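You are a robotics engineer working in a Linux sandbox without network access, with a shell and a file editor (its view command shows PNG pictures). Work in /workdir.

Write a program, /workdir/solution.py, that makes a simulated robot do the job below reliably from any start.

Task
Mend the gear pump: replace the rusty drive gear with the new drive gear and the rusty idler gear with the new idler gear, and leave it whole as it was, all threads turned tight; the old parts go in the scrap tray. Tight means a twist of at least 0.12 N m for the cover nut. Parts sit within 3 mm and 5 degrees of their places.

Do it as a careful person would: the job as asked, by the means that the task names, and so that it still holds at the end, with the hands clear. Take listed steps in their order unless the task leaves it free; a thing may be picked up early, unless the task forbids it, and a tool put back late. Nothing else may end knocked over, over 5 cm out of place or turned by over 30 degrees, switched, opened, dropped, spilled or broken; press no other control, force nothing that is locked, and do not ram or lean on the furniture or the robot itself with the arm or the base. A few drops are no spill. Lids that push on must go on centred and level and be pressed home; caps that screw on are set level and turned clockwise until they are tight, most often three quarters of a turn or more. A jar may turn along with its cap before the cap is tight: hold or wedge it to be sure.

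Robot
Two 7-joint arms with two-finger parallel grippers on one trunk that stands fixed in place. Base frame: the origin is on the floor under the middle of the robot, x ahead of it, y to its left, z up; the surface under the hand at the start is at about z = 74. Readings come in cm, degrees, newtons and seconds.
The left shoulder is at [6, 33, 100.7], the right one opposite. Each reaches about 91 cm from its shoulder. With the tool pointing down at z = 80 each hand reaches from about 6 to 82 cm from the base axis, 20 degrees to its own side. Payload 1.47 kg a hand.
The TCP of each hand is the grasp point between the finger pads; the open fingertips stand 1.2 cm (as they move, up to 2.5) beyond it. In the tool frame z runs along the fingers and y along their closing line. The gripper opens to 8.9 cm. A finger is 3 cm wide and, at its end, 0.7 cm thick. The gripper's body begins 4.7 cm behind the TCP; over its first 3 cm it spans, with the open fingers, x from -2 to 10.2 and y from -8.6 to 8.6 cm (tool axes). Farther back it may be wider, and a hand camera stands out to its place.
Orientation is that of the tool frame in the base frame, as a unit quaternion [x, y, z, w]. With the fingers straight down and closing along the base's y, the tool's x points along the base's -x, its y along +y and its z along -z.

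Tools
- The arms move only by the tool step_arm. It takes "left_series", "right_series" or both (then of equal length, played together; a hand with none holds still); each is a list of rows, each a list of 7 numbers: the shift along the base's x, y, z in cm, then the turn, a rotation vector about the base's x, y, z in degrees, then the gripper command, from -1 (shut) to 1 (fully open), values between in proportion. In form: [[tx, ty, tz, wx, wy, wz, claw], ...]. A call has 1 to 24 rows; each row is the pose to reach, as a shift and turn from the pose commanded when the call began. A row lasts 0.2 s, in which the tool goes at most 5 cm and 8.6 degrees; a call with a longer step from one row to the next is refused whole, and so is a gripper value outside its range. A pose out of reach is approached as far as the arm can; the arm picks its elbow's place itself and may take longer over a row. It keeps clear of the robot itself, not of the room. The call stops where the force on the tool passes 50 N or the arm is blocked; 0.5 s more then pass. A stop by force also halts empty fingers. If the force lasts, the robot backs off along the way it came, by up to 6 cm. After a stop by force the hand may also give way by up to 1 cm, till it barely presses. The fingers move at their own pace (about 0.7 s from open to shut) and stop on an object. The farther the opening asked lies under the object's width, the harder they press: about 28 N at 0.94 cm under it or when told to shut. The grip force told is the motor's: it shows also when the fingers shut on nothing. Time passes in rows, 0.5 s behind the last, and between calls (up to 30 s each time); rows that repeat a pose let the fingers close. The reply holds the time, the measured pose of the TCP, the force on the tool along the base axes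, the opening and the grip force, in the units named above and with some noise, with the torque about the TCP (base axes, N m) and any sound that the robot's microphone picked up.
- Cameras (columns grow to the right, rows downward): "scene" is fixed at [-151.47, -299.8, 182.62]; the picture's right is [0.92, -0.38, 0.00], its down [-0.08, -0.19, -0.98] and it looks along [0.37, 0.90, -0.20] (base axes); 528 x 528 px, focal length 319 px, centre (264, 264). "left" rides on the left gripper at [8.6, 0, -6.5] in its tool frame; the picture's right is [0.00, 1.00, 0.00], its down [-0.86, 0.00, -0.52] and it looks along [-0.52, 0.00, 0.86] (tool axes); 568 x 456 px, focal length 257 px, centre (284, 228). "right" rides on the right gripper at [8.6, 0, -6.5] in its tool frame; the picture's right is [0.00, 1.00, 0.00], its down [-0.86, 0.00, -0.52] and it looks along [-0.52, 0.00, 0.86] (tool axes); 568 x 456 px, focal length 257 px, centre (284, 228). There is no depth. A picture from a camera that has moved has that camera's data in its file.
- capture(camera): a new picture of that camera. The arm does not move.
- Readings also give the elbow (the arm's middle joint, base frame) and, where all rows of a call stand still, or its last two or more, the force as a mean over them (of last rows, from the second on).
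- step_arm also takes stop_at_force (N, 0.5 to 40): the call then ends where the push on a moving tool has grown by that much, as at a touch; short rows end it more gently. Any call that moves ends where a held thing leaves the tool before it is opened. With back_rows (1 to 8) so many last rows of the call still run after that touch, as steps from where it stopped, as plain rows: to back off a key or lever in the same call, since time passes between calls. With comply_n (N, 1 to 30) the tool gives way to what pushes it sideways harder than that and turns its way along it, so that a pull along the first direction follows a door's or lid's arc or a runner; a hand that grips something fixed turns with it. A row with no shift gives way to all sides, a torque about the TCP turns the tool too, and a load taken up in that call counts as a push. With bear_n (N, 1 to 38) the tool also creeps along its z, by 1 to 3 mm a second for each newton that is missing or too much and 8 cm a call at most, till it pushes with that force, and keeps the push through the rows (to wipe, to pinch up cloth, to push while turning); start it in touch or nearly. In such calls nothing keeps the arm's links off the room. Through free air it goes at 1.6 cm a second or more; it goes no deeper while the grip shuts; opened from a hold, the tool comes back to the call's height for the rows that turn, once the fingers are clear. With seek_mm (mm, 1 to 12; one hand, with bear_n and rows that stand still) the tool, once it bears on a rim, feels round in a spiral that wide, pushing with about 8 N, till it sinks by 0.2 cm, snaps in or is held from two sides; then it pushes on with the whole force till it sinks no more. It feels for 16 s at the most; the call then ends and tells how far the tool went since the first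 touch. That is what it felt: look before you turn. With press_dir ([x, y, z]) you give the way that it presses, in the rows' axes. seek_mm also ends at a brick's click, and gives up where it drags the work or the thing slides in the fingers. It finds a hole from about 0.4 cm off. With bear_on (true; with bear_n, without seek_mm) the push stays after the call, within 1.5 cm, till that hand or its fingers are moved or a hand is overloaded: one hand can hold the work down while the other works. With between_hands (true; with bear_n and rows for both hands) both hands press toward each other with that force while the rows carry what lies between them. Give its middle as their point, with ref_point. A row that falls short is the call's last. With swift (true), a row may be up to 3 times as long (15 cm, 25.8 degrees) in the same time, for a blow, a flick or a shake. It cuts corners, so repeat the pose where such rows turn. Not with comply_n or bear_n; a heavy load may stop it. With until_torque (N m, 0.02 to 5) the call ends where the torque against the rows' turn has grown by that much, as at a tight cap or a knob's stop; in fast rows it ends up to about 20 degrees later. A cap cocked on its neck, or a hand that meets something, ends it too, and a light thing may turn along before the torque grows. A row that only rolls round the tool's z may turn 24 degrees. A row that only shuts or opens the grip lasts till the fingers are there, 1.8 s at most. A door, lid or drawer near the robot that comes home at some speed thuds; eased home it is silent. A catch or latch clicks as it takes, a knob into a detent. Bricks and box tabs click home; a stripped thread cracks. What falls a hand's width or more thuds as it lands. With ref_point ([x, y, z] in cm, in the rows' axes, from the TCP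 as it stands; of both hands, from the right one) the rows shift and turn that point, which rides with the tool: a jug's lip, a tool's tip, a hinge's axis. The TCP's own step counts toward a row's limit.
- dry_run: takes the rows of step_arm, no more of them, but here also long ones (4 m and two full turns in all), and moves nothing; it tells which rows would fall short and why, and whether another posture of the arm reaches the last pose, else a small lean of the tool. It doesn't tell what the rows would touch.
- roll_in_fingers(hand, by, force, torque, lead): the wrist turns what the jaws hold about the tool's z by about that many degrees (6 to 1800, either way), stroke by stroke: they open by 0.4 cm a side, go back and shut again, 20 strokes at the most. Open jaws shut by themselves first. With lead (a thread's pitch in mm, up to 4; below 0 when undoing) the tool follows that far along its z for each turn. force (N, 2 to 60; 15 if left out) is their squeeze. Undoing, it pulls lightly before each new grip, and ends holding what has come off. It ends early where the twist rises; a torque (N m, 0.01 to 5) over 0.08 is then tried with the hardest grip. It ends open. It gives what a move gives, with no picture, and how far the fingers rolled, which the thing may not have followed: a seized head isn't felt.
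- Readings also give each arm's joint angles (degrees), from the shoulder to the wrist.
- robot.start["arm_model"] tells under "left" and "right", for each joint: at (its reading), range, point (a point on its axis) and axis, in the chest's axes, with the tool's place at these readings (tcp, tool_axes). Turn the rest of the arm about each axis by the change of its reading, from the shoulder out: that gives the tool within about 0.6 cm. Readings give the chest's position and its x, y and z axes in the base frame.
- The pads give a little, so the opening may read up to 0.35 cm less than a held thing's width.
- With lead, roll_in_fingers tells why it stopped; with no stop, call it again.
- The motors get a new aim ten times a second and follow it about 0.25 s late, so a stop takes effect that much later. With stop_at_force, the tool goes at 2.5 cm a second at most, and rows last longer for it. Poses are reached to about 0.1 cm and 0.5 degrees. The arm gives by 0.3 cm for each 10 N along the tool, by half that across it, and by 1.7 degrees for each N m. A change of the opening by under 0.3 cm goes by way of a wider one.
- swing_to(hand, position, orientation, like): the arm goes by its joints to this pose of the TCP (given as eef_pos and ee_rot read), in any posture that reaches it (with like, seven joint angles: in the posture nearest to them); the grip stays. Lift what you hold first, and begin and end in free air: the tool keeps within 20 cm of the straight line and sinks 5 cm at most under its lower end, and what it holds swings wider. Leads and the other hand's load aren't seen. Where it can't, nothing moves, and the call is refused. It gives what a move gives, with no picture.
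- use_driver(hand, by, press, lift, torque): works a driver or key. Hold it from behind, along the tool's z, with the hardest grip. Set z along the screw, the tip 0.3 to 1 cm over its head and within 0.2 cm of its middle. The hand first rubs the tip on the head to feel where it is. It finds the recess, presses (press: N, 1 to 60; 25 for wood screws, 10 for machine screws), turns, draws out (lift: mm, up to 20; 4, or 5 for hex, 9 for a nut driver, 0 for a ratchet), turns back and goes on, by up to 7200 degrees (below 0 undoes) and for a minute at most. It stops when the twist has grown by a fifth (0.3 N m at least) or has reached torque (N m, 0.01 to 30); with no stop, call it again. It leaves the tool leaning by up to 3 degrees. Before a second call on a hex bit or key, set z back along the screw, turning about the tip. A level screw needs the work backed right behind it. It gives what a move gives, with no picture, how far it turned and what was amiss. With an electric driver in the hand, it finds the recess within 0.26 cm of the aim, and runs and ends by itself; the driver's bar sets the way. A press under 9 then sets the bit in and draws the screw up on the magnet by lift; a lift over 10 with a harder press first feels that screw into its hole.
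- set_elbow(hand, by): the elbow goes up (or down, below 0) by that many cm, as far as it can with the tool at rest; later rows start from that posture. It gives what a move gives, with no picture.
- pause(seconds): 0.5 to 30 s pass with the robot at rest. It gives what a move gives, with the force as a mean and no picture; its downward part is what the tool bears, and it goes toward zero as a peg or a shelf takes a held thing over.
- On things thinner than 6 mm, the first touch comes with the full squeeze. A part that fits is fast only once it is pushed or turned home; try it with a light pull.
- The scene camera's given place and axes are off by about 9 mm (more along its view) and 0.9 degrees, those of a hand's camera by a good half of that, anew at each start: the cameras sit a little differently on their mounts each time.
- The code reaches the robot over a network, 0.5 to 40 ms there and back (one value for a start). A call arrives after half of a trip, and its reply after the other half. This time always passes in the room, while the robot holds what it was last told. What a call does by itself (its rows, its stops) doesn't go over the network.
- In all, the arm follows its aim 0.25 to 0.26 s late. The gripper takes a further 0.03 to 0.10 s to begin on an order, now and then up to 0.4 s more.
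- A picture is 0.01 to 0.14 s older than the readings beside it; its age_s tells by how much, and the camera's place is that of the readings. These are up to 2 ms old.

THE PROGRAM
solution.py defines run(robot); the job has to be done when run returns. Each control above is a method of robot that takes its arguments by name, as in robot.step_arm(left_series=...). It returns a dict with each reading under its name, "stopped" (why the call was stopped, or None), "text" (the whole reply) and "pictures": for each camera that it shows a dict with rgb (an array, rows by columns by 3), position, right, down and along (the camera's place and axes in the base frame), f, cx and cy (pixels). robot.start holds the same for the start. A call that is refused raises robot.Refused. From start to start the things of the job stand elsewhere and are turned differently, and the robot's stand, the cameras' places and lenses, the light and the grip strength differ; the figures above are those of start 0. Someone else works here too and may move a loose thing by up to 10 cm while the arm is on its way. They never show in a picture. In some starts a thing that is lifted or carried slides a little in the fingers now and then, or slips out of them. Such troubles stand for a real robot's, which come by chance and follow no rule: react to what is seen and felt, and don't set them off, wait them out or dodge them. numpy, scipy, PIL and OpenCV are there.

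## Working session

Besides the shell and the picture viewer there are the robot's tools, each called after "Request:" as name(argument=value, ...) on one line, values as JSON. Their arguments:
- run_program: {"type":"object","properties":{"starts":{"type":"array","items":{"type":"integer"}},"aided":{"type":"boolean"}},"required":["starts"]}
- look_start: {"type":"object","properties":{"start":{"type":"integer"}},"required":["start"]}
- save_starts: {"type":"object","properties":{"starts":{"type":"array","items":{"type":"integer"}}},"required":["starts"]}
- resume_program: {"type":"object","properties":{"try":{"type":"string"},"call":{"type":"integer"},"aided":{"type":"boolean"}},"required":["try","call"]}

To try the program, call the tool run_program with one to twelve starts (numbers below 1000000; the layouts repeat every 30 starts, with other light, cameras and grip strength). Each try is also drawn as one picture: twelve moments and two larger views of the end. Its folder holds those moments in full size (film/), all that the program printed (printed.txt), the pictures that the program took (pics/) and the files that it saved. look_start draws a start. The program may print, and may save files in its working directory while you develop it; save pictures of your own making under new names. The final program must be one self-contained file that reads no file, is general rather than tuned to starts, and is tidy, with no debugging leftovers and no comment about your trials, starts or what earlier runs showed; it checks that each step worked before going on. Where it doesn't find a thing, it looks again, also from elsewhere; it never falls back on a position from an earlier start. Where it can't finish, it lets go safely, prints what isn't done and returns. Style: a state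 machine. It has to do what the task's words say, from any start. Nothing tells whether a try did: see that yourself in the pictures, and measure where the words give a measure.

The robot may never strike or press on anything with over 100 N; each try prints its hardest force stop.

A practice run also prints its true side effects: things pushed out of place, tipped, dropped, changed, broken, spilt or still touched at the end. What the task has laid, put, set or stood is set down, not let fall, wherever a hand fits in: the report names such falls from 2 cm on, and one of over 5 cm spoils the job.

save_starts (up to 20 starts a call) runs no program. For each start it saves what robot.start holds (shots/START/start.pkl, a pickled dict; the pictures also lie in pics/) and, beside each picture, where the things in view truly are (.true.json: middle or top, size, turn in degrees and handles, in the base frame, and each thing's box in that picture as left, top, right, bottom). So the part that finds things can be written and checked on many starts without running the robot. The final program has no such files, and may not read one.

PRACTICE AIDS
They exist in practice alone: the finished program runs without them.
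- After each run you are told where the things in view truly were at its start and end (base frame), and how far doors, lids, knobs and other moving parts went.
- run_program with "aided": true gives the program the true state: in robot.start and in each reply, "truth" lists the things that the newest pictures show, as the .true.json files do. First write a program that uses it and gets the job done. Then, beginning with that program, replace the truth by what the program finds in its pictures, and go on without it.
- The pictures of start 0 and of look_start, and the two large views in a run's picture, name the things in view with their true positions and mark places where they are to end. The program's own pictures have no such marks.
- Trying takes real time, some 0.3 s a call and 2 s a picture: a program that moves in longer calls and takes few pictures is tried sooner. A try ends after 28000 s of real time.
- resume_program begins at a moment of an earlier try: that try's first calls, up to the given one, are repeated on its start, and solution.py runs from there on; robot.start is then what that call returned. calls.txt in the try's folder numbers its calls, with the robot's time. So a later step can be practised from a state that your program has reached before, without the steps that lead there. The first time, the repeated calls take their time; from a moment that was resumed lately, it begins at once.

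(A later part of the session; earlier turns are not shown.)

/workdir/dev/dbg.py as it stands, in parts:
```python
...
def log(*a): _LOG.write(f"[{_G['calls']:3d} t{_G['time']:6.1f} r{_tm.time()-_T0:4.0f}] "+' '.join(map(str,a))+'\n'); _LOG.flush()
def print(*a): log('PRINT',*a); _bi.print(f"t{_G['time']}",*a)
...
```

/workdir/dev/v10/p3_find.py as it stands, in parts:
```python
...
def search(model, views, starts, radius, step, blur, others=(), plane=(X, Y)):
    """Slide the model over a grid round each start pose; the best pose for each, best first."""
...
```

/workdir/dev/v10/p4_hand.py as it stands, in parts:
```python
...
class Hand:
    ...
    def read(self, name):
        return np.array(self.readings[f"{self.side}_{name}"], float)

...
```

```bash
cd /workdir/dev; cat p5_scene.py; cat p0_head.py
```

```text
# ---------------------------------------------------------------- the scene

CRUISE_Z = 13.5
Grip = namedtuple("Grip", "tool pinch width clear cost mounts")


def make_grip(pinch, yaw, lean, width, depth, cost=0.0, mounts=True):
    """A grip in a part's frame: the fingertips reach by depth past the point that they pinch."""
    tool = backed(pose(pinch, rot(Z * yaw) @ rot(Y * lean) @ DOWN), fingertip(width) - depth)
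    return Grip(tool, pinch, width, width + 1.5, cost, mounts)


@lru_cache(maxsize=None)
def grips(kind):
    """The ways to hold a part. After one that doesn't let it be mounted, it is set down and gripped anew."""
    if kind in ("plate", "cover"):
        by_top = [make_grip(Z * height + Y * aside, yaw, 0, FLANGE_W, 0, cost + 4 * abs(aside))
                  for yaw in (90, 270) for height, cost in ((0.17, 0.0), (0.45, 4.0)) for aside in (0, -1.3, 1.3)]
        upturned = [make_grip(Z * (COVER_H - 0.2), yaw, 180, FLANGE_W, 0, 0.0, False) for yaw in (90, 270)]
        return by_top + upturned * (kind == "cover")
    if kind == "nut":
        by_top = [make_grip(Z * (0.35 + np.sin(np.radians(abs(lean)))), yaw, lean, NUT_FLATS, 0, abs(lean) / 8)
                  for yaw in range(0, 360, 60) for lean in range(-30, 31, 15)]
        across = [make_grip(Z * 1.7, yaw, lean, 1.85, 0.45, cost, False)
                  for yaw in range(30, 360, 60) for lean, cost in ((75, 6.0), (-75, 14.0))]
        return by_top + across
    floor = TEETH_H / 2 + (0.5 if kind == "drive" else 0.3)
    heights = {lean: floor + np.abs(compass(lean)) @ (0.8, 1.2, 0) for lean in range(-45, 46, 15)}
    by_top = [make_grip(Z * height, yaw, lean, 2 * SHAFT_R, 0.8, abs(lean) / 20)
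              for yaw in range(0, 360, 15) for lean, height in heights.items()]
    across = [make_grip(Z * height, yaw, lean, width, depth, cost + 4 * (lean != 60), False)
              for height, width, depth, cost in ((-0.3, 4.0, 1.2, 1.0), (-2.9, 2 * SHAFT_R, 0.9, 4.0))
              for yaw in range(15, 360, 30) for lean in (60, 75, 90, 105, 120, -75, -90, -105, -120)]
    return by_top + across


END_GRIPS = [Grip(backed(pose((0, -4.2 * end, COVER_H / 2), rot(X * -90 * end) @ rot(Z * roll)), fingertip(COVER_H)),
                  np.array((0, -5.5 * end, COVER_H / 2)), COVER_H, COVER_H + 2.5, 0.0, False)
             for end in (1, -1) for roll in (0, 180)]


class Part:
    """A loose part. Its pose is in the base frame, or in the tool's frame while a hand holds it.

    It is in one of these: pump, stud (a nut not yet tight), bench (set aside), tray, loose, hand or lost.
    """

    def __init__(self, name, kind, seat, fitted=True):
        self.name, self.kind, self.model, self.seat = name, kind, MODELS[kind], seat
        self.pose, self.where = (seat, "pump") if fitted else (None, "lost")
        self.is_gear, self.is_flat = kind in GEAR_TOP, kind in ("plate", "cover")
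        self.is_rusty = self.is_gear and fitted
        self.least_agreement = 0.29 if self.is_gear else 0.35 if self.is_flat else 0.4
        self.missed, self.fumbles, self.dragged = 0, [], np.zeros(3)

    @property
    def middle(self):
        return apply(self.pose, np.zeros(3) if self.is_gear else Z * self.model.solids[0].z1 / 2)

    @property
    def height(self):
        """How far over its seat in the pump the part is."""
        return self.pose[2, 3] - self.seat[2, 3]

    def fumbled(self, tool):
        """Whether a grip with the tool about here has failed before."""
        return any(np.linalg.norm((tool - old)[:3, 3]) < 1.0 and abs(tool[:3, 1] @ old[:3, 1]) > 0.94
                   for old in self.fumbles)

    def guises(self, place):
        """The poses that are as good as this one: either end of a nut on its side may become its top."""
        on_side = self.kind == "nut" and abs(place[2, 2]) < 0.7
        return [place, place @ pose(Z * NUT_H, rot(X * 180))] if on_side else [place]

    def spins(self, place):
        """A pose turned about the part's axis in small steps: through a tooth, a face, or a few degrees."""
        step = 5 if self.is_gear else 2 if self.is_flat else 10
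        return [spun(place, step * k) for k in (0, 1, -1, 2, -2, 3)]

    def turns(self, tilt):
        """The ways to hold the part with its axis so far from upright, when the tool only pitches and yaws."""
        level = DOWN @ self.pose[:3, :3]
        ways = [swing(level[:, 2], rot(Y * angle) @ Z) @ level for angle in {tilt, -tilt}]
        ways = [way for way in ways if angle_between(way @ self.pose[2, :3], -Z) < LEAN_LIMIT]
        return [rot(Z * yaw) @ way for way in ways for yaw in range(0, 360, 30)]


class Scene:
    """What is known of the bench and the things on it."""
    NEAR = 2.0

    def __init__(self):
        self.level = 74.0
        self.pump, self.fixtures, self.parts, self.bare, self.inland = None, {}, [], None, None

    def set_pump(self, pump):
        """Lay out the parts of the closed pump, and the two new gears that are yet to be found."""
        self.pump, self.level = pump, pump[2, 3]
        self.nuts = [Part("cover nut", "nut", pump @ pose((0, y, LID_Z))) for y in (STUD_Y, -STUD_Y)]
        self.cover = Part("pump cover", "cover", pump @ pose(Z * (DECK_Z + PLATE_H)))
        self.plate = Part("wear plate", "plate", pump @ pose(Z * DECK_Z))
        seats = {"drive": pump @ pose((0, BORE_Y, DECK_Z - TEETH_H / 2)),
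                 "idler": pump @ pose((0, -BORE_Y, DECK_Z - TEETH_H / 2), rot(Z * 15))}
        self.rusty = [Part(f"rusty {kind} gear", kind, seat) for kind, seat in seats.items()]
        self.new = [Part(f"new {kind} gear", kind, seat, fitted=False) for kind, seat in seats.items()]
        self.parts = [*self.nuts, self.cover, self.plate, *self.rusty, *self.new]

    def placed(self, without=None):
        return [p for p in self.parts if p is not without and p.where not in ("hand", "lost")]

    def things(self, without=None):
        """The model and pose of all that stands on the bench."""
        return ([(MODELS["body"], self.pump)] * (self.pump is not None)
                + [(MODELS[name], where) for name, where in self.fixtures.items()]
                + [(p.model, p.pose) for p in self.placed(without)])

    def gaps(self, shape, tools, without=None):
        """How near a shape comes to the bench and to each thing, over some poses of the tool."""
        points = np.vstack([apply(tool, shape) for tool in tools])
        return np.array([min(points[:, 2].min() - self.level, self.NEAR)]
                        + [model.gap(apply(inv(where), points), self.NEAR) for model, where in self.things(without)])

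    def crowding(self, shape, tools):
        """A cost for coming near things; infinite for touching one."""
        gaps = self.gaps(shape, tools)
        return np.inf if gaps.min() < 0.08 else (0.5 / (gaps + 0.25) - 0.5 / (self.NEAR + 0.25)).sum()

    def rise_to_cruise(self, shape, tool):
        """How far the tool has to go up to be over all that stands on the bench, but for the leaflet."""
        return max(0.0, self.level + CRUISE_Z - apply(tool, shape)[:, 2].min())

    def over_pump(self, spot, margin=0.0):
        return bool((np.abs(apply(inv(self.pump), spot)[:2]) < np.add((5.0, 8.5), margin)).all())

    def room_in_tray(self, points):
        """How far the points are inside the tray's walls."""
        return ((6.1, 8.6) - np.abs(apply(inv(self.fixtures["tray"]), points)[:, :2]).max(0)).min()

    def floors(self, spot, radius):
        """The heights of the level surfaces near a spot, on which a fallen part may lie."""
        heights = [0.0]
        if self.over_pump(spot, radius):
            heights += [1.0, DECK_Z + PLATE_H * (self.plate.where == "pump") + COVER_H * (self.cover.where == "pump")]
        for name, height in (("tray", TRAY_FLOOR), ("rack", 3.5)):
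            if MODELS[name].gap(apply(inv(self.fixtures[name]), [spot + Z * 0.2]), radius) < radius / 2:
                heights.append(height)
        return heights

    def could_rest(self, part, place):
        """Whether a small part at this pose would lie on something, and not inside the pump or a fixture."""
        solid = [(MODELS[name], where) for name, where in self.fixtures.items()]
        if part.kind == "nut" and flat_distance(place[:3, 3], part.seat[:3, 3]) > 0.45 or place[2, 3] < self.level + 4:
            solid.append((MODELS["body"], self.pump))
        middle = apply(place, [Z * NUT_H / 2 * (part.kind == "nut")])
        inside = any(model.gap(apply(inv(where), middle), 1.0) < -model.margin for model, where in solid)
        return self.gaps(part.model.corners, [place], part).min() < 0.6 and not inside

    def move_fixture(self, name, place):
        """Note a new pose of a loose fixture and of what lies in it; returns whether it differs much from the last."""
        old, corners = self.fixtures[name], MODELS[name].corners
        place = self.fixtures[name] = spun(place, 180 * (place[:3, 0] @ old[:3, 0] < 0))
        for part in self.parts:
            if part.where == name:
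                part.pose = place @ inv(old) @ part.pose
        return np.abs(apply(place, corners) - apply(old, corners)).max() > 0.8

    def drags(self, part):
        """The best few level shifts that take a part into the open, each with a cost."""
        shape, ways = apply(part.pose, part.model.corners) + Z * 0.2, []
        before = self.gaps(shape, [np.eye(4)], part)
        for toward in range(0, 360, 30):
            gaps = [self.gaps(shape, [pose(far * compass(toward))], part) for far in (1, 2.5, 4, 5.5, 7)]
            pushing = (before.clip(None, 0.3) - np.min(gaps[:4], axis=0)).clip(0).sum()
            end = part.middle + 5 * compass(toward)
            hemmed_in = sum((12 - model.gap(apply(inv(where), [end]), 12)) ** 2 / 30
                            for model, where in self.things(part) if np.ptp(model.corners) > 15)
            near_edge = max(0.0, 12 - self.inland[tuple(bench_cells(end))])
            back_again = 2 * max(0.0, -compass(toward) @ part.dragged)
            cost = 10 * pushing - np.sum(gaps) / 2 + hemmed_in + near_edge + back_again
            ways.append((cost, 4.5 * compass(toward)))
        return sorted(ways, key=lambda way: way[0])[:6]

    def whereabouts(self, part):
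        """What it means for the job that a part has been found in its present pose."""
        off = inv(part.seat) @ part.pose
        if np.hypot(*off[:2, 3]) < 0.45 and off[2, 2] > 0.99 and off[2, 3] < (1.15 if part.kind == "nut" else 0.4):
            return "stud" if part.kind == "nut" else "pump"
        if part.is_gear:
            inside = self.room_in_tray(apply(part.pose, part.model.corners)) > -0.3
            return "tray" if part.is_rusty and inside else "loose"
        upright = part.pose[2, 2] > 0.999 and part.pose[2, 3] < self.level + 0.3
        in_the_open = self.gaps(part.model.corners, [part.pose], part)[1:].min() > 0.95 * self.NEAR
        return "bench" if upright and in_the_open else "loose"

    def seats(self, part):
        """The poses in which a part fits. An idler's teeth have to go between those of the drive gear."""
        if part.is_flat:
            return [part.seat]
        mesh = -heading(self.new[0].pose[:3, 0]) + heading(self.pump[:3, 0]) if part.kind == "idler" else 0.0
        return [spun(part.seat, mesh + angle) for angle in range(0, 360, 30)]

    def open_bench(self, things):
        """For each cell of the bench grid, how far it is from these things and from all that isn't bare wood."""
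        free = (self.bare > 0).astype(np.uint8)
        for model, where in things:
            cv2.fillConvexPoly(free, hull(bench_cells(apply(where, model.corners))[:, ::-1]).astype(np.int32), 0)
        return 0.5 * ndimage.distance_transform_edt(free)

    def free_places(self, part, turn, shoulders):
        """The best few poses with this turn for a part on bare bench, within reach and off the edge, with costs."""
        grid, tall = bench_grid(self.level), [thing for thing in self.things() if np.ptp(thing[0].corners[:, 2]) > 3]
        clear = np.minimum(self.open_bench(tall), 1.5 * self.open_bench(self.things()))
        for gear in self.placed():
            if gear.is_gear and gear.where == "loose":
                berth = 4 if gear.pose[2, 2] > 0.9 else 7
                clear = np.minimum(clear, np.linalg.norm((grid - gear.pose[:3, 3])[..., :2], axis=2) - berth)
        roomy = clear[::3, ::3] > 2.5
        spots, inland = grid[::3, ::3][roomy], self.inland[::3, ::3][roomy]
        cells = bench_cells(spots[:, None] + part.model.corners @ turn.T)
        room = clear[cells[..., 0], cells[..., 1]].min(1)
        reach = np.array([np.linalg.norm((spots - shoulder)[:, :2], axis=1) for shoulder in shoulders])
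        costs = (np.linalg.norm(spots - self.pump[:3, 3], axis=1) / 8 - room.clip(0, 6 if part.is_flat else 7.5)
                 + (reach.max(0) - 55).clip(0) / 3 + (36 - reach.min(0)).clip(0) / 2
                 + (22 - inland).clip(0) / 2)
        return [(costs[k], resting(part.model, turn, spots[k])) for k in np.argsort(costs)
                if room[k] > 2.5 and reach[:, k].max() < 65][:12:4]

    def tray_places(self, gear, turn):
        """The best few poses with this turn for a gear on the tray's floor, each with a cost.

        The first gear leaves room for the second.
        """
        tray, places = self.fixtures["tray"], []
        near = [p for p in self.placed() if flat_distance(p.pose[:3, 3], tray[:3, 3]) < 15]
        floor = np.array([(x, y, TRAY_FLOOR) for x in np.arange(-3, 3.1, 1.5) for y in np.arange(-5.6, 5.7, 1.4)])
        for spot in apply(tray, floor):
            place = resting(gear.model, turn, spot)
            fallen = np.vstack([apply(p, gear.model.corners) for p in (place, laid_flat(place))])
            walls = self.room_in_tray(fallen)
            if walls > 0.4:
                room = min([walls] + [p.model.gap(apply(inv(p.pose), fallen), 4) - 0.3 for p in near])
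                apart = np.linalg.norm(apply(tray, floor)[:, None, :2] - fallen[:, :2], axis=2).min(1)
                left = np.minimum(apart, ((6.1, 8.6) - np.abs(floor[:, :2])).min(1)).max()
                selfish = 3 * max(0.0, 4.2 - left) * all(p.where != "tray" for p in near)
                places.append((1 / max(room, 0.2) + 4 * max(0.0, 0.2 - room) + selfish, place))
        return sorted(places, key=lambda p: p[0])[:2]


def laid_flat(place):
    return pose(place[:3, 3], swing(place[:3, 2], place[:3, 2] * (1, 1, 0)) @ place[:3, :3])
"""Mend the gear pump: swap both rusty gears for the new ones and close it up again.

Lengths are in cm, angles in degrees, forces in newtons. A pose is a 4 x 4 matrix.
"""
from collections import namedtuple
from copy import copy
from functools import cached_property, lru_cache
from itertools import product

import cv2
import numpy as np
from scipy import ndimage
from scipy.optimize import least_squares
from scipy.spatial.distance import cdist
from scipy.spatial.transform import Rotation

# ------------------------------------------------------------------ geometry

X, Y, Z = np.eye(3)


def unit(v):
    v = np.asarray(v, float)
    return v / np.maximum(np.linalg.norm(v, axis=-1, keepdims=True), 1e-9)


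def rot(vector):
    return Rotation.from_rotvec(vector, degrees=True).as_matrix()


def rotvec(matrix):
    return Rotation.from_matrix(matrix[:3, :3]).as_rotvec(degrees=True)


def pose(place=(0, 0, 0), turn=np.eye(3)):
    out = np.eye(4)
    out[:3, :3], out[:3, 3] = turn, place
    return out


def inv(p):
    return pose(-p[:3, :3].T @ p[:3, 3], p[:3, :3].T)


def apply(p, points):
    return np.asarray(points, float) @ p[:3, :3].T + p[:3, 3]


def shifted(p, by):
    return pose(p[:3, 3] + by, p[:3, :3])


def nudged(p, step):
    """Shift and turn a pose about its own origin, along the axes of its parent frame."""
    return pose(p[:3, 3] + step[:3], rot(step[3:6]) @ p[:3, :3])


def spun(p, angle):
    """Turn a pose about its own z axis."""
    return p @ pose(turn=rot(Z * angle))


def heading(v):
    return float(np.degrees(np.arctan2(v[1], v[0])))


def compass(angle):
    return np.array([np.cos(np.radians(angle)), np.sin(np.radians(angle)), 0.0])


def angle_between(a, b):
    return float(np.degrees(np.arccos(np.clip(unit(a) @ unit(b), -1, 1))))


def wrap(angle, period=360.0):
    return (angle + period / 2) % period - period / 2


def flat_distance(a, b):
    return float(np.hypot(a[0] - b[0], a[1] - b[1]))


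def swing(a, b):
    """The smallest rotation that takes direction a to direction b."""
    return rot(unit(np.cross(a, b)) * angle_between(a, b))
```

```bash
cd /workdir/dev; cat p4_hand.py; cat t90.py; cat t89.py; cat t91.py
```

```text
# ------------------------------------------------------------------- motion

DOWN = np.diag([-1.0, 1.0, -1.0])
FULL_OPENING = 8.9
ARM_LENGTH, WRIST_BACK, WRIST_ASIDE = 64.8, 24.7, 7.6
TWIST_LIMIT, LEAN_LIMIT = 150.0, 64.0
ROW_SHIFT, ROW_TURN, ROW_ROLL = 4.5, 8.0, 23.0


class Trouble(Exception):
    """A step did not work out; the state machine looks again and decides what to do."""


class NoWay(Trouble):
    """No hand can get to where it is needed."""


def leaning(toward, angle):
    """The rotation vector that points the fingers so many degrees toward a level direction."""
    return np.cross(unit([toward[0], toward[1], 0.0]), Z) * angle


def backed(tool, distance):
    return shifted(tool, -distance * tool[:3, 2])


def lifted(p, height):
    return shifted(p, Z * height)


def shares(count):
    """The ends of so many equal steps from 0 to 1."""
    count = max(1, int(np.ceil(count - 1e-6)))
    return np.arange(1, count + 1) / count


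def difference(goal, p):
    """The shift and turn that take a pose to a goal."""
    return np.r_[goal[:3, 3] - p[:3, 3], rotvec(goal @ inv(p))]


def nearest_on_way(poses, tool):
    way = [nudged(a, difference(b, a) * f) for a, b in zip(poses, poses[1:]) for f in (0, *shares(20))]
    return min(way, key=lambda p: np.linalg.norm(difference(tool, p) * (1, 1, 1, 0.1, 0.1, 0.1)))


@lru_cache(maxsize=None)
def hand_points(opening):
    """Points all over the fingers, the gripper's body, its camera and the wrist, in the tool's frame."""
    mix = shares(4)[:, None, None, None]
    fingers = [(block[:, None] * mix + block[None] * (1 - mix)).reshape(-1, 3) for block in finger_blocks(opening)]
    span = 6.3 + 0.26 * opening
    body = np.mgrid[-2:2:3j, -span:span:11j, -7.7:-4.7:2j].reshape(3, -1).T
    camera = np.mgrid[3:10.4:6j, -2.6:2.6:4j, -10:-4.7:3j].reshape(3, -1).T
    plug = np.mgrid[-5.6:-3:2j, -1.9:1.9:3j, -11.5:-7.8:2j].reshape(3, -1).T
    wrist = np.array([(x, y, z) for x, y in circle(4.8, corners=16) for z in np.arange(-9, -27, -2.5)])
    points = np.vstack([*fingers, body, camera, plug, wrist])
    return points[np.unique(np.round(points / 0.45), axis=0, return_index=True)[1]]


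class Hand:
    """One arm with its gripper and camera.

    Its twist is the roll of the tool from the middle of the wrist's range, where the camera
    points away from the shoulder.
    """

    def __init__(self, robot, side, readings):
        self.robot, self.side, self.readings = robot, side, readings
        self.sign = 1 if side == "left" else -1
        self.shoulder = np.array([6.0, 33.0 * self.sign, 0.0]) + readings["chest position"]
        self.mount = Mount()
        self.aim, self.asked, self.settled = self.tool, self.opening, True
        self.part, self.grip, self.deliveries = None, None, 0
        self.parked, self.adrift, self.view = False, False, None

    def read(self, name):
        return np.array(self.readings[f"{self.side}_{name}"], float)

    @property
    def tool(self):
        return pose(self.read("eef_pos"), Rotation.from_quat(self.read("ee_rot")).as_matrix())

    @property
    def opening(self):
        return float(self.read("opening"))

    @property
    def force(self):
        """The force on the tool, as a mean where the last call gave one."""
        return self.read("mean force" if f"{self.side}_mean force" in self.readings else "contact_force")

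    def note(self, reply):
        self.readings.update(reply)

    def check_load(self, way=()):
        """Notice a part that has left the fingers; it will have done so about two rows back along the way."""
        if self.part and self.opening < self.grip.width - 0.6:
            part, self.part, way = self.part, None, [*way, self.tool]
            row = np.argmin([self.miss(p)[0] for p in way[:-1]] or [0])
            part.pose, part.where = way[max(0, row - 2)] @ part.pose, "lost"
            raise Trouble(f"the {part.name} slipped out of the fingers")

    def rest(self):
        if not self.settled:
            self.note(self.robot.pause(seconds=0.5))
            self.settled = True
            self.check_load()

    def look(self):
        self.rest()
        self.view = View(self.robot.capture(camera=self.side)["pictures"][self.side], self.mount, self.opening)
        return self.view

    def shape(self, opening):
        """Points on the hand and on what it holds, in the tool's frame."""
        if self.part:
            return np.vstack([hand_points(self.grip.width), apply(self.part.pose, self.part.model.corners)])
        return hand_points(round(opening, 1))

    def posed(self, place, twist, lean=(0, 0, 0)):
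        """The tool at a place with a twist, leaning from straight down by a level rotation vector."""
        return pose(place, rot(lean) @ rot(Z * (heading(place - self.shoulder) + 180 + twist)) @ DOWN)

    def twist_and_lean(self, tool):
        lean = swing(-Z, tool[:3, 2])
        yaw = heading((lean.T @ tool[:3, :3] @ DOWN)[:, 0])
        return wrap(yaw - 180 - heading(tool[:3, 3] - self.shoulder)), rotvec(lean)

    def spare_reach(self, tool):
        """How much farther the arm could stretch at this pose."""
        axis, out = tool[:3, 2], tool[:3, 3] - WRIST_BACK * tool[:3, 2] - self.shoulder
        return ARM_LENGTH - np.linalg.norm(out - WRIST_ASIDE * unit(out - (out @ axis) * axis))

    def strain(self, *tools):
        """How awkward it is to go from here to these poses; infinite if they are out of reach."""
        twist, lean = self.twist_and_lean(tools[0])
        spare = min(self.spare_reach(tool) for tool in tools)
        if abs(twist) > TWIST_LIMIT or spare < 0.5 or np.linalg.norm(lean) > LEAN_LIMIT:
            return np.inf
        turn = abs(twist - self.twist_and_lean(self.aim)[0])
        camera_under = max(0.0, -tools[0][2, 0])
        stretched_or_folded = max(0.0, 4 - spare, 1.5 * (spare - 32))
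        return turn / 300 + (twist / 200) ** 2 + lean @ lean / 40 ** 2 + 3 * camera_under + 0.4 * stretched_or_folded

    def serves(self, place):
        """Whether the hand can work at this pose with its fingers straight down."""
        return flat_distance(place[:3, 3], self.shoulder) < 66

    def path(self, *stations):
        """Poses a row apart along straight lines between stations, with the wrist within its range."""
        poses = []
        for start, goal in zip(stations, stations[1:]):
            (twist, lean0), (twist1, lean1) = self.twist_and_lean(start), self.twist_and_lean(goal)
            turn, shift = twist1 - twist, goal[:3, 3] - start[:3, 3]
            if np.linalg.norm(rotvec(goal @ inv(start))) < 20:
                turn = wrap(turn)

            def at(share, rolled):
                return self.posed(start[:3, 3] + shift * share, twist + rolled, lean0 + (lean1 - lean0) * share)

            for count in range(len(shares(np.linalg.norm(shift) / ROW_SHIFT)), 99):
                gliding = np.clip(turn, -4.0 * count, 4.0 * count)
                leg = [at(f, gliding * f) for f in (0, *shares(count))]
                if all(np.linalg.norm(rotvec(b @ inv(a))) < ROW_TURN for a, b in zip(leg, leg[1:])):
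                    break
            roll, middle = turn - gliding, count // 2
            rolling = [spun(leg[middle], -roll * f) for f in shares(abs(roll) / ROW_ROLL) if roll]
            poses += leg[1:middle + 1] + rolling + [spun(p, -roll) for p in leg[middle + 1:]]
        return poses

    def rows(self, poses, openings=None):
        rows, turn = [], np.zeros(3)
        for p, opening in zip(poses, openings or [self.asked] * len(poses)):
            short = rotvec(p @ inv(self.aim))
            turn = min(short, short - 360 * unit(short), key=lambda t: np.linalg.norm(t - turn))
            claw = np.clip(2 * opening / FULL_OPENING - 1, -1, 1)
            rows.append([float(v) for v in (*(p[:3, 3] - self.aim[:3, 3]), *turn, claw)])
        return rows

    def miss(self, goal):
        return np.linalg.norm(goal[:3, 3] - self.tool[:3, 3]), np.linalg.norm(rotvec(goal @ inv(self.tool)))

    def send(self, poses, openings=None, **options):
        """Play up to 24 poses as rows; returns why the call was stopped, or None."""
        reply = self.robot.step_arm(**{f"{self.side}_series": self.rows(poses, openings)}, **options)
        dropped_in_full_swing = "left the tool" in (reply["stopped"] or "")
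        self.note(self.robot.pause(seconds=0.5) if dropped_in_full_swing else reply)
        self.asked = openings[-1] if openings else self.asked
        way, (off, askew) = [self.aim, *poses], self.miss(poses[-1])
        astray = reply["stopped"] or (off > 0.3 or askew > 0.9 if self.adrift else off > 0.7 or askew > 3)
        if not astray:
            self.aim = poses[-1]
        elif "row's line" in (reply["stopped"] or ""):
            self.aim = nearest_on_way(way, self.tool)
        else:
            self.aim = self.tool
        self.settled = len(poses) > 2 and all(np.allclose(p, poses[-1]) for p in poses[-3:]) and not astray
        self.parked = False
        self.check_load(way)
        return reply["stopped"]

    def can_follow(self, poses):
        sparse = poses[::-1][::1 + len(poses) // 24][::-1]
        return "every row is in reach" in self.robot.dry_run(**{f"{self.side}_series": self.rows(sparse)})

    def move(self, *stations):
        """Go along straight lines through free air."""
        poses = self.path(self.aim, *stations)
        while poses:
            batch, poses = poses[:24], poses[24:]
            stopped = self.send(batch)
            off, askew = self.miss(batch[-1])
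            if stopped or not self.adrift and (off > 0.9 or askew > 4):
                raise Trouble(f"the {self.side} hand fell {off:.1f} cm and {askew:.0f} degrees short ({stopped})")
        self.adrift = False

    def raise_elbow(self):
        """Bring the elbow back up if it has swung out sideways."""
        _, lift, swivel = np.sin(np.radians(self.read("joint angles")[:3]))
        if abs(lift * swivel) > 0.3:
            self.note(self.robot.set_elbow(hand=self.side, by=15))
            self.check_load()

    def untangle(self, goal):
        """Go to a pose high in free air by the joints, into the plain elbow-up posture."""
        like = [-self.sign * heading(goal[:3, 3] - self.shoulder), 15, 0, 100, 0, 70,
                self.sign * self.twist_and_lean(goal)[0]]
        try:
            self.note(self.robot.swing_to(hand=self.side, position=goal[:3, 3].tolist(), like=[float(j) for j in like],
                                          orientation=Rotation.from_matrix(goal[:3, :3]).as_quat().tolist()))
        except self.robot.Refused:
            return self.move(goal)
        self.aim = goal if self.miss(goal)[0] < 0.7 else self.tool
        self.settled = self.parked = False
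        self.check_load()

    def feel(self, goal, force, pace=0.3):
        """Go slowly to a pose, pace cm a row; returns whether something was touched on the way."""
        step = difference(goal, self.aim)
        count = max(np.linalg.norm(step[:3]) / pace, np.linalg.norm(step[3:]) / ROW_TURN)
        poses = [nudged(self.aim, step * f) for f in shares(count)]
        return any(self.send(poses[k:k + 24], stop_at_force=force) for k in range(0, len(poses), 24))

    def seek(self, force):
        """Press the held part down and feel round until it sinks. That leaves the arm's own aim in doubt."""
        self.send([self.aim] * 2, bear_n=force, seek_mm=4, press_dir=[0, 0, -1])
        self.aim, self.adrift = self.tool, True

    def slide(self, way, force):
        """Shift the tool slowly while it presses down. That too leaves the arm's own aim in doubt."""
        poses = [shifted(self.aim, way * f) for f in (0, 0, 0, *shares(np.linalg.norm(way) / 0.3))]
        self.send(poses, bear_n=force, press_dir=[0, 0, -1], stop_at_force=force + 12)
        self.aim, self.adrift = self.tool, True

    def set_fingers(self, opening):
        self.send([self.aim] * 2, [opening] * 2)

    def take(self, part, grip, lying):
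        """Shut the fingers on a part that lies at a pose."""
        self.set_fingers(0.0)
        if abs(self.opening - grip.width) > 0.35:
            found = self.opening
            self.set_fingers(grip.clear)
            raise Trouble(f"the fingers shut to {found:.1f} cm on the {part.name}, not to {grip.width:.1f}")
        left_free_by_pads = difference(inv(self.tool) @ lying, inv(grip.tool)) * (1, 0, 1, 0, 1, 0)
        part.pose, part.where = nudged(inv(grip.tool), left_free_by_pads), "hand"
        self.part, self.grip, self.deliveries = part, grip, 0

    def release(self, where):
        part, self.part = self.part, None
        part.pose, part.where = self.tool @ part.pose, where
        self.set_fingers(self.grip.clear)
exec(open('/workdir/dev/t89.py').read().split("if __name__")[0])
run='040_start145'; ims=[]
ks=[int(a) for a in sys.argv[1:]]
P0=[p for n,kd,w,p in lv(run,ks[0]).d['parts'] if w=='hand'][0]; P1=[p for n,kd,w,p in lv(run,ks[1]).d['parts'] if w=='hand'][0]
print(P0[:3,3],P1[:3,3],rotvec(inv(P0)@P1))
for k in ks:
  for P in (P0,P1):
    v=lv(run,k); print(k,agreement(MODELS['idler'],[v],lambda v:v.tool@P))
    im=cv2.resize(v.rgb,None,fx=4,fy=4,interpolation=cv2.INTER_CUBIC)
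    _,uv,_=v.outline(MODELS['idler'],v.tool@P); c=(uv.mean(0)*4).astype(int)
    raw=im.copy()
    for u in uv[v.usable(uv)]: cv2.circle(im,tuple(int(round((x+.5)*4-.5)) for x in u),2,(0,255,0),-1)
    ims.append(np.vstack([cv2.getRectSubPix(i,(440,440),tuple(map(float,c))) for i in (raw,im)]))
cv2.imwrite('/tmp/fk/a.png',np.hstack(ims)[...,::-1])
import pickle,sys,os
os.makedirs('/tmp/fk',exist_ok=True); os.chdir('/tmp/fk')
src=''.join(open('/workdir/dev/'+f).read() for f in 'p0_head.py p1_models.py p2_vision.py p3_find.py p4_hand.py p5_scene.py p6_job.py'.split()); exec(src)
np.set_printoptions(suppress=True,precision=2,linewidth=200)
def lv(run,k):
    d=pickle.load(open(f'/workdir/runs/{run}/v{k:03d}.pkl','rb')); m=Mount(); m.error=d['mount']; m.known=True
    v=View(d['pic'],m,d['opening']); v.d=d; return v
def draw(v,items):
    im=v.rgb.copy()
    for model,P,c in items:
        _,uv,_=v.outline(model,P)
        for u in uv[v.usable(uv)]: cv2.circle(im,tuple(int(round(x)) for x in u),1,c,-1)
    return im
if __name__=='__main__':
    run='038_start127'; vs=[lv(run,k) for k in (32,33,34)]; old=vs[0].d['fixtures']['leaflet']; new=lv(run,35).d['fixtures']['leaflet']
    M=MODELS['leaflet']
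    for P in (old,new):
        print(agreement(M,vs,lambda v:P),[ (int(v.usable(v.outline(M,P)[1]).sum()),len(v.outline(M,P)[1])) for v in vs], evidence(M,vs,P,()))
    ims=[draw(v,[(M,old,(0,255,0)),(M,new,(255,0,0))]) for v in vs]
    cv2.imwrite('/tmp/fk/a.png',np.hstack(ims)[...,::-1])
exec(open('/workdir/dev/t89.py').read().split("if __name__")[0])
import glob,re,time
def check(view,part,width,new):
    pinch=pose(Z*(fingertip(width)-(0.8 if width<2 else 1.2))); closing=view.tool[:3,1]; level=unit(np.cross(closing,Z))
    spins=part.spins(part.pose) if new else [part.pose]
    pitched=[view.tool@pinch@pose(turn=rot(Y*a))@inv(pinch)@p for a in range(-28,29,7) for p in spins]
    rough=search(part.model,[view],pitched,1.5,0.12,1.5,plane=(np.cross(closing,level),0.1*level))
    spin=0.5+6*np.abs(part.pose[:3,2])
    starts=[part.pose]+[inv(view.tool)@p for p in rough[:5 if new else 3]]
    place,score=best_fit(part.model,[view],starts,(0.1,0.05,0.1,spin[0],3.0,spin[2]),held=True)
    ends=[Z*z for z in (part.model.corners[:,2].min(),0)]
    d=np.linalg.norm(apply(place,ends)-apply(part.pose,ends),axis=1).max()
    return score,d,rotvec(inv(part.pose)@place)[2]
for run in sorted(glob.glob('/workdir/runs/038_*')+glob.glob('/workdir/runs/032_*')+glob.glob('/workdir/runs/028_*')+glob.glob('/workdir/runs/026_*')):
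    L=open(run+'/log.txt').read().split('\n')
    for i,l in enumerate(L):
        m=re.search(r'REFIT (\w+) (\w+) gear held',l)
        if not m: continue
        k=int(re.search(r'LOOK (\d+)',L[i-1]).group(1)); v=lv(os.path.basename(run),k)
        P=[p for n,kd,w,p in v.d['parts'] if w=='hand'][0]; part=Part('x',m.group(2),np.eye(4)); part.pose=P
        w=1.4 if v.opening<2 else 4.0
        a=check(v,part,w,0); t=time.time(); b=check(v,part,w,1); t=time.time()-t
        flag=abs(a[1]-b[1])>0.1 or abs(a[2]-b[2])>3
        print(os.path.basename(run),k,m.group(1),m.group(2),w,'lean %.0f'%angle_between(P[:3,2],-Z),np.array(a),np.array(b),'%.1fs'%t,'<<<' if flag else '',flush=True)
```

```bash
cd /workdir/dev; python3 t90.py 40 41; grep -v dry ../runs/040_start145/log.txt | grep -n -E "LOOK (39|4[0-9]|5[0-4])|REFIT|STATE|Trouble|In " | head -80
```

```text
[-0.17  0.    3.73] [-0.33 -0.05  3.36] [ 0.13 -0.26  0.17]
40 0.19604858185976748
40 0.3613092700835561
41 0.16316116080237883
41 0.40668245602327985
1:[  0 t   0.0 r   0] STATE find_pump  rss 134
8:[  5 t  12.1 r  13] STATE calibrate  rss 171
32:[ 47 t  55.5 r  70] STATE survey  rss 269
56:[ 75 t  92.7 r 133] STATE unscrew cover nut rss 341
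61:[ 81 t 104.4 r 145]   REFIT cover nut seated score 0.63 change [ 0.01 -0.01  0.03] [ 0.  -0.   2.7] mid [50.99  9.34 83.69] y2.8 t0.0 TRUE  1.0s
82:[101 t 181.8 r 260] STATE set_aside cover nut rss 341
85:[105 t 185.6 r 268]   REFIT cover nut held score 0.46 change [-0.14 -0.03 -0.23] [-0.1 -0.7 -0. ] mid [51.62 21.43 88.18] y180.0 t0.9 TRUE  0.0s
91:[109 t 195.2 r 282] STATE unscrew cover nut rss 341
96:[114 t 201.0 r 290]   REFIT cover nut seated score 0.71 change [ 0.   -0.01 -0.  ] [0.  0.  0.7] mid [51.   -2.26 83.66] y0.8 t0.0 TRUE  0.3s
119:[136 t 277.5 r 396] STATE set_aside cover nut rss 341
122:[140 t 282.2 r 405]   REFIT cover nut held score 0.59 change [-0.12 -0.04 -0.46] [-0.1 -0.4 -0. ] mid [59.29 19.99 88.59] y-150.0 t0.6 TRUE  0.0s
126:[144 t 284.9 r 410]   REFIT cover nut held score 0.65 change [-0.12 -0.    0.22] [-0.   4.4 -0. ] mid [59.19 19.98 88.06] y-150.0 t4.2 TRUE  0.0s
130:[148 t 287.7 r 415]   REFIT cover nut held score 0.68 change [-0.01  0.    0.01] [-0.  -0.5  0. ] mid [59.36 20.06 88.07] y-150.1 t0.5 TRUE  0.0s
137:[153 t 297.9 r 429] STATE pick_up pump cover rss 341
144:[159 t 308.4 r 443] STATE set_aside pump cover rss 341
147:[163 t 312.0 r 450]   REFIT pump cover held score 0.48 change [-0.18 -0.02 -0.25] [-0.2  0.7  0.2] mid [55.8  29.06 88.68] y59.7 t0.5 TRUE  0.0s
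151:[167 t 314.2 r 455]   REFIT pump cover held score 0.56 change [-0.07 -0.02  0.04] [ 0.1  0.1 -0.1] mid [56.   28.95 88.4 ] y59.8 t0.1 TRUE  0.0s
158:[172 t 324.6 r 469] STATE pick_up wear plate rss 353
165:[178 t 336.6 r 483] STATE set_aside wear plate rss 353
168:[182 t 340.2 r 490]   REFIT wear plate held score 0.54 change [-0.18 -0.02 -0.23] [0.1 0.4 0.2] mid [60.84 38.33 87.81] y59.8 t0.3 TRUE  0.0s
172:[186 t 342.4 r 495]   REFIT wear plate held score 0.63 change [-0.07 -0.03  0.11] [ 0.1 -0.6 -0. ] mid [60.86 38.15 87.55] y59.9 t0.8 TRUE  0.1s
179:[191 t 352.7 r 511] STATE pick_up rusty drive gear rss 366
186:[197 t 363.4 r 522] STATE scrap rusty drive gear rss 366
189:[201 t 368.9 r 530]   REFIT rusty drive gear held score 0.45 change [-0.39 -0.02  0.03] [-0.   0.4 -1.1] mid [ 41.15 -20.19  90.54] y30.7 t58.2 TRUE  0.1s
193:[205 t 372.9 r 536]   REFIT rusty drive gear held score 0.47 change [ 0.04 -0.02 -0.05] [ 0.1 -0.5  0.5] mid [ 40.01 -24.43  91.  ] y30.4 t57.4 TRUE  0.1s
198:[207 t 381.7 r 546] PRINT In scrap: the rusty drive gear did not come to rest where it should
199:[207 t 381.7 r 546] STATE recover rusty drive gear rss 381
201:[208 t 385.1 r 549] STATE scrap rusty drive gear rss 381
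204:[212 t 388.5 r 556]   REFIT rusty drive gear held score 0.50 change [ 0.35 -0.02 -0.16] [0.1 7.1 0.6] mid [ 39.61 -24.89  90.93] y30.2 t65.0 TRUE  0.1s
208:[216 t 391.5 r 561]   REFIT rusty drive gear held score 0.48 change [ 0.01 -0.01 -0.01] [ 0.2 -0.1  0.1] mid [ 40.94 -20.8   90.13] y30.4 t65.8 TRUE  0.1s
217:[222 t 402.9 r 575] STATE pick_up rusty idler gear rss 385
225:[229 t 414.8 r 587] STATE scrap rusty idler gear rss 385
229:[234 t 421.1 r 597]   REFIT rusty idler gear held score 0.35 change [-0.38 -0.01  0.04] [-0.1  0.8 -0.9] mid [ 40.33 -26.64  89.62] y73.9 t58.7 TRUE  0.1s
233:[246 t 424.5 r 607]   REFIT rusty idler gear held score 0.35 change [ 0.   -0.01 -0.01] [0.  0.1 0.6] mid [ 40.58 -26.64  90.  ] y73.3 t58.2 TRUE  0.1s
242:[252 t 436.3 r 623] STATE pick_up new drive gear rss 385
246:[256 t 440.4 r 628]   REFIT new drive gear  score 0.57 change [ 0.06 -0.01 -0.  ] [-0. -0. -0.] mid [ 50.57 -25.24  78.75] y6.0 t0.0 TRUE  0.1s
251:[260 t 446.6 r 634] STATE mount new drive gear rss 385
254:[264 t 451.0 r 641]   REFIT new drive gear held score 0.45 change [-0.07 -0.03 -0.42] [ 0.5 -0.4 -0.5] mid [51.21  5.16 92.33] y30.6 t0.5 TRUE  0.1s
258:[268 t 453.1 r 645]   REFIT new drive gear held score 0.42 change [-0.02 -0.01 -0.  ] [ 0.2 -0.3  0.3] mid [51.31  5.15 91.9 ] y29.9 t0.5 TRUE  0.1s
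267:[275 t 482.5 r 685]   REFIT new drive gear seated score 0.66 change [-0.01  0.04  0.02] [-0.1 -0.1  4.3] mid [50.97  5.39 80.39] y34.4 t0.1 TRUE  0.4s
268:[275 t 482.5 r 685] STATE pick_up new idler gear rss 385
271:[279 t 485.8 r 689]   LOOK 39 left aim-tool [-0.05 -0.16 -0.12  0.   -0.   -0.12]
272:[279 t 485.8 r 689]   REFIT new idler gear  score 0.61 change [ 0.   -0.01 -0.  ] [ 0. -0.  0.] mid [61.97  5.93 77.4 ] y10.5 t0.0 TRUE  0.1s
277:[283 t 491.7 r 695] STATE mount new idler gear rss 385
279:[287 t 495.2 r 700]   LOOK 40 left aim-tool [-0.35 -0.15  0.36  0.12 -0.14 -0.36]
280:[287 t 495.2 r 701]   REFIT new idler gear held score 0.36 change [-0.17 -0.05 -0.38] [ 0.1  0.3 -0.2] mid [51.32  1.81 90.65] y-78.7 t0.4 TRUE  0.1s
282:[287 t 495.2 r 701] PRINT In mount: no hand has a clear way there
283:[287 t 495.2 r 701] STATE recover new idler gear rss 385
284:[287 t 495.2 r 701] STATE mount new idler gear rss 385
285:[287 t 495.2 r 701] PRINT In mount: no hand has a clear way there
286:[287 t 495.2 r 701] STATE recover new idler gear rss 385
287:[287 t 495.2 r 701] STATE set_aside new idler gear rss 385
289:[291 t 498.6 r 706]   LOOK 41 left aim-tool [-0.31  0.16  0.26  0.18 -0.05 -0.16]
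290:[291 t 498.6 r 706]   REFIT new idler gear held score 0.43 change [-0.02 -0.01  0.03] [0.2 0.2 0.3] mid [44.39 25.62 90.34] y-60.0 t0.3 TRUE  0.1s
296:[295 t 508.1 r 717] STATE hunt new idler gear rss 385
298:[299 t 510.3 r 720]   LOOK 42 left aim-tool [-0.14 -0.01  0.03 -0.07 -0.25 -0.16]
300:[303 t 513.4 r 723]   LOOK 43 left aim-tool [-0.18  0.02 -0.02 -0.18 -0.18 -0.1 ]
302:[307 t 516.0 r 727]   LOOK 44 left aim-tool [-0.13  0.04  0.01 -0.05 -0.1  -0.11]
307:[307 t 516.0 r 730] STATE pick_up new idler gear rss 385
310:[311 t 521.9 r 735]   LOOK 45 left aim-tool [-0.18  0.33  0.12 -0.08 -0.08 -0.28]
311:[311 t 521.9 r 735]   REFIT new idler gear  score 0.60 change [-0.01  0.04 -0.  ] [ 0.   0.  -0.1] mid [44.11 25.78 77.4 ] y0.0 t0.0 TRUE  0.1s
316:[315 t 527.9 r 741] STATE mount new idler gear rss 385
318:[319 t 532.7 r 750]   LOOK 46 left aim-tool [-0.32  0.07 -0.06  0.18 -0.07 -0.43]
319:[319 t 532.7 r 750]   REFIT new idler gear held score 0.38 change [-0.22 -0.06 -0.37] [0.2 0.2 0.1] mid [51.32  1.65 91.06] y-168.8 t0.4 TRUE  0.1s
321:[319 t 532.7 r 750] PRINT In mount: no hand has a clear way there
322:[319 t 532.7 r 750] STATE recover new idler gear rss 385
323:[319 t 532.7 r 750] STATE mount new idler gear rss 385
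324:[319 t 532.7 r 750] PRINT In mount: no hand has a clear way there
325:[319 t 532.7 r 750] STATE recover new idler gear rss 385
326:[319 t 532.7 r 750] STATE set_aside new idler gear rss 385
328:[323 t 536.1 r 755]   LOOK 47 left aim-tool [-0.06 -0.   -0.03  0.13 -0.06 -0.16]
329:[323 t 536.1 r 756]   REFIT new idler gear held score 0.44 change [-0.03 -0.01  0.04] [0.2 0.1 0.2] mid [44.14 25.82 90.67] y-150.1 t0.1 TRUE  0.1s
335:[327 t 545.6 r 767] STATE hunt new idler gear rss 385
337:[331 t 547.8 r 770]   LOOK 48 left aim-tool [-0.28  0.03  0.13  0.16  0.01 -0.4 ]
339:[335 t 551.5 r 773]   LOOK 49 left aim-tool [-0.11 -0.01 -0.01  0.05  0.1  -0.02]
341:[339 t 554.5 r 777]   LOOK 50 left aim-tool [-0.13  0.09 -0.05  0.    0.   -0.27]
346:[339 t 554.5 r 780] STATE pick_up new idler gear rss 385
349:[343 t 560.8 r 787]   LOOK 51 left aim-tool [-0.13 -0.01 -0.03 -0.05 -0.25 -0.22]
350:[343 t 560.8 r 787]   REFIT new idler gear  score 0.55 change [ 0.01 -0.03 -0.  ] [ 0.  -0.  -0.2] mid [44.07 25.82 77.39] y0.6 t0.0 TRUE  0.1s
355:[347 t 567.1 r 793] STATE mount new idler gear rss 385
```

View /tmp/fk/a.png

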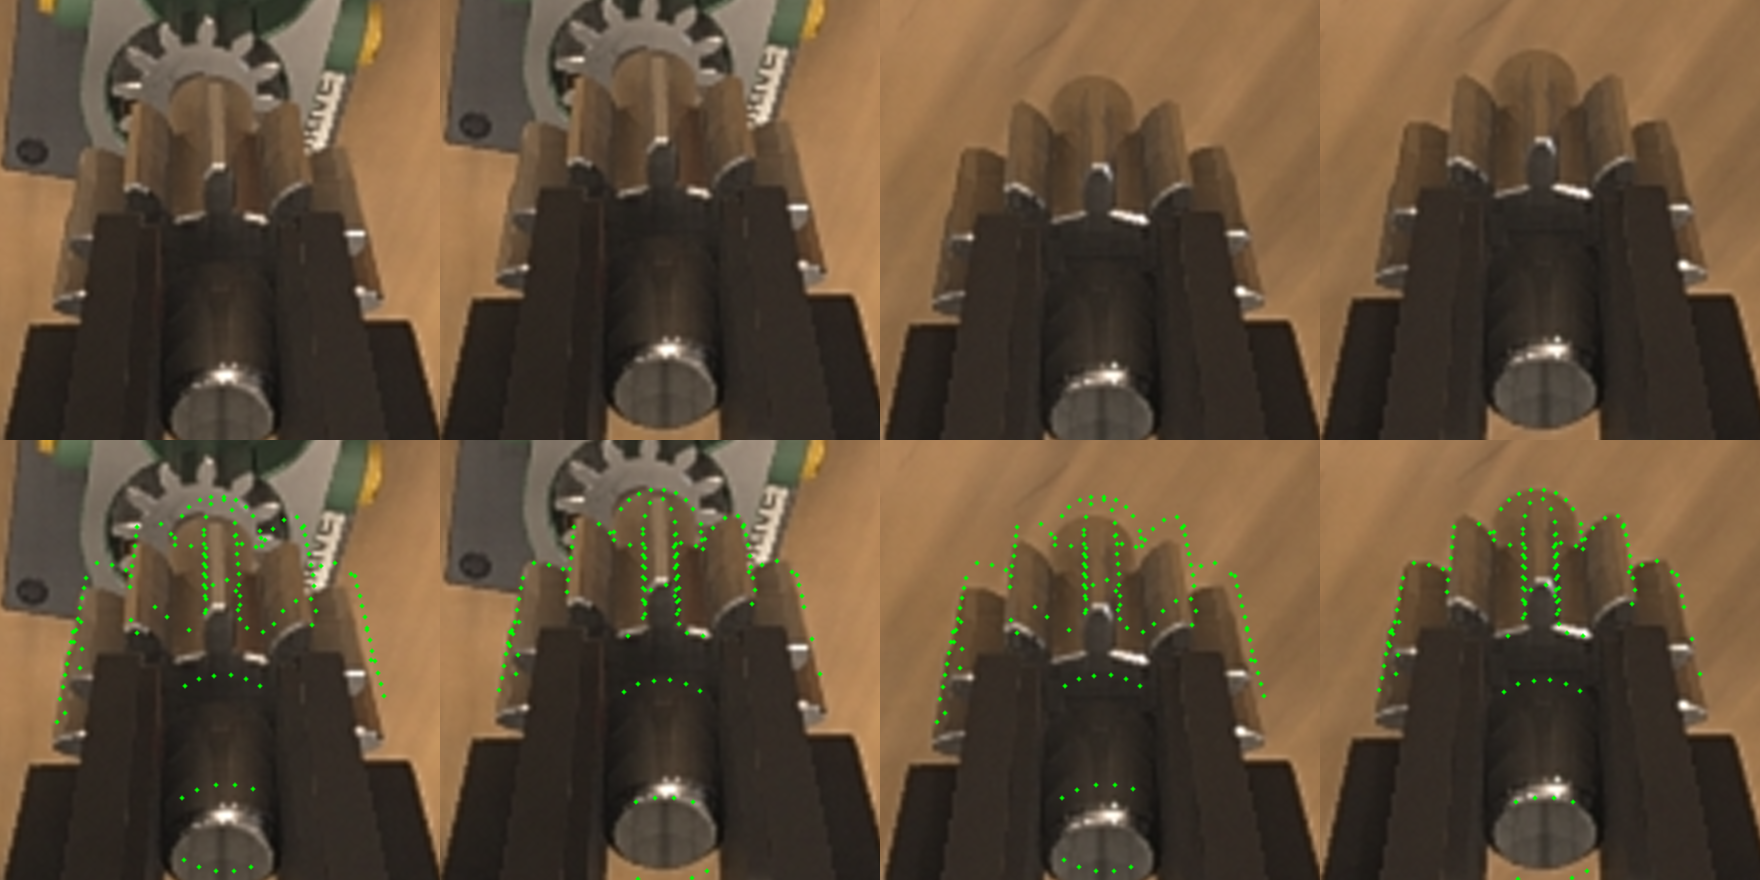

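```bash
cd /workdir/dev; grep -v dry ../runs/040_start145/log.txt | grep -E "REFIT cover nut held|does not go" ; cat > t94.py <<'E'
import glob,re,numpy as np
np.set_printoptions(suppress=True,precision=2,linewidth=200)
for run in sorted(glob.glob('/workdir/runs/03[89]_*')+glob.glob('/workdir/runs/040_*')+glob.glob('/workdir/runs/027_*')):
    L=open(run+'/log.txt').read().split('\n'); first=False; d=[]
    for l in L:
        if 'STATE pick_up' in l or 'STATE unscrew' in l: first=True
        m=re.search(r'REFIT (.*) held score ([\d.]+) change \[(.*?)\] \[(.*?)\].* t([\d.]+)',l)
        if m and first:
            first=False
            if float(m.group(5))<10 and float(m.group(2))>0.35: d.append([float(x) for x in m.group(3).split()])
    d=np.array(d)
    if len(d): print(run[-12:],len(d),'median z %.2f'%np.median(d[:,2]),'xy %.2f'%np.median(np.hypot(d[:,0],d[:,1])),'z:',np.sort(d[:,2]))
E
python3 t94.py; grep -n "def refit\|REFIT" -B3 -A12 dbg.py | head -70
```

```text
[105 t 185.6 r 268]   REFIT cover nut held score 0.46 change [-0.14 -0.03 -0.23] [-0.1 -0.7 -0. ] mid [51.62 21.43 88.18] y180.0 t0.9 TRUE  0.0s
[140 t 282.2 r 405]   REFIT cover nut held score 0.59 change [-0.12 -0.04 -0.46] [-0.1 -0.4 -0. ] mid [59.29 19.99 88.59] y-150.0 t0.6 TRUE  0.0s
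[144 t 284.9 r 410]   REFIT cover nut held score 0.65 change [-0.12 -0.    0.22] [-0.   4.4 -0. ] mid [59.19 19.98 88.06] y-150.0 t4.2 TRUE  0.0s
[148 t 287.7 r 415]   REFIT cover nut held score 0.68 change [-0.01  0.    0.01] [-0.  -0.5  0. ] mid [59.36 20.06 88.07] y-150.1 t0.5 TRUE  0.0s
[416 t 671.9 r 944]   REFIT cover nut held score 0.50 change [-0.11 -0.02 -0.26] [-0.   5.4  0. ] mid [50.81  9.34 88.23] y150.1 t5.5 TRUE  0.0s
[420 t 673.9 r 949]   REFIT cover nut held score 0.49 change [-0.02 -0.01  0.  ] [-0.  -0.4  0. ] mid [50.91  9.3  88.08] y150.0 t0.4 TRUE  0.0s
[467 t 772.9 r1100]   REFIT cover nut held score 0.73 change [-0.13 -0.04 -0.32] [-0.1  1.1 -0. ] mid [51.14 -2.18 88.21] y-179.8 t1.0 TRUE  0.0s
[471 t 774.8 r1105]   REFIT cover nut held score 0.75 change [-0.02 -0.    0.03] [-0.   0.3  0. ] mid [51.2  -2.19 87.96] y-179.8 t0.4 TRUE  0.0s
[482 t 820.4 r1181] PRINT In mount: the cover nut does not go home
[487 t 824.1 r1188]   REFIT cover nut held score 0.76 change [-0.04 -0.    0.01] [ 0.  -0.2 -0. ] mid [51.12 -2.24 88.06] y-179.7 t0.3 TRUE  0.0s
57-def best_fit(model,views,starts,slack,others=(),held=False):
58-    t=_tm.time(); r=_bf(model,views,starts,slack,others,held); part=_G['job'].part
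59-    P=views[0].tool@r[0] if held else r[0]; c=(model.corners[:,2].min()+model.corners[:,2].max())/2
60:    log('  REFIT',part.name,'held' if held else 'seated' if slack is SEATED else '','score %.2f'%r[1],'change',(r[0]-starts[0])[:3,3],rotvec(r[0]@inv(starts[0])).round(1),'mid',apply(P,[0,0,c]),'y%.1f t%.1f'%(heading(P[:3,0]),angle_between(P[:3,2],Z)),'TRUE',_truth(part.name),'%.1fs'%(_tm.time()-t))
61-    return r
62-_wrap(Repair,'load_has_slid',lambda s,r,h: r and log('  SLID'))
63-_wrap(Repair,'tray_has_moved',lambda s,r,h: log('  TRAY moved',r,pv(s.scene.fixtures['tray']),'TRUE',_truth('scrap tray')))
64-_wrap(Repair,'examine',lambda s,r,spot,rad,w: log('  EXAMINE',spot,rad,r,[(p.name,p.where) for p in w]))
65-_wrap(Repair,'reach_for',lambda s,r,part,*a: log('  GRIP',r[0].side,'width',r[1].width,'mounts',r[1].mounts,'lean in part %.0f'%angle_between(r[1].tool[:3,2],-Z),'twist,lean',*np.round([(t:=r[0].twist_and_lean(r[0].aim))[0],np.linalg.norm(t[1])]),'gaps',s.scene.gaps(hand_points(r[1].clear),[part.pose@r[1].tool]).min().round(2)))
66-_wrap(Repair,'carry_over',lambda s,r,h,pl: log('  PLACE',r[:3,3],'tilt %.0f'%angle_between(r[:3,2],Z),'twist,lean',*np.round([(t:=h.twist_and_lean(h.aim))[0],np.linalg.norm(t[1])]),'cam %.1f'%h.aim[2,0]))
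67-_wrap(Hand,'take',lambda *a: _G.update(fresh=True))
68-def _wrapf(name,fmt):
69-    f=globals()[name]
70-    def g(*a,**k):
71-        t=_tm.time(); r=f(*a,**k); log('  '+name.upper(),fmt(r,*a),'%.1fs'%(_tm.time()-t)); return r
72-    globals()[name]=gTraceback (most recent call last):
  File "/workdir/dev/t94.py", line 4, in <module>
    L=open(run+'/log.txt').read().split('\n'); first=False; d=[]
      ~~~~^^^^^^^^^^^^^^^^
FileNotFoundError: [Errno 2] No such file or directory: '/workdir/runs/027_start108/log.txt'
```

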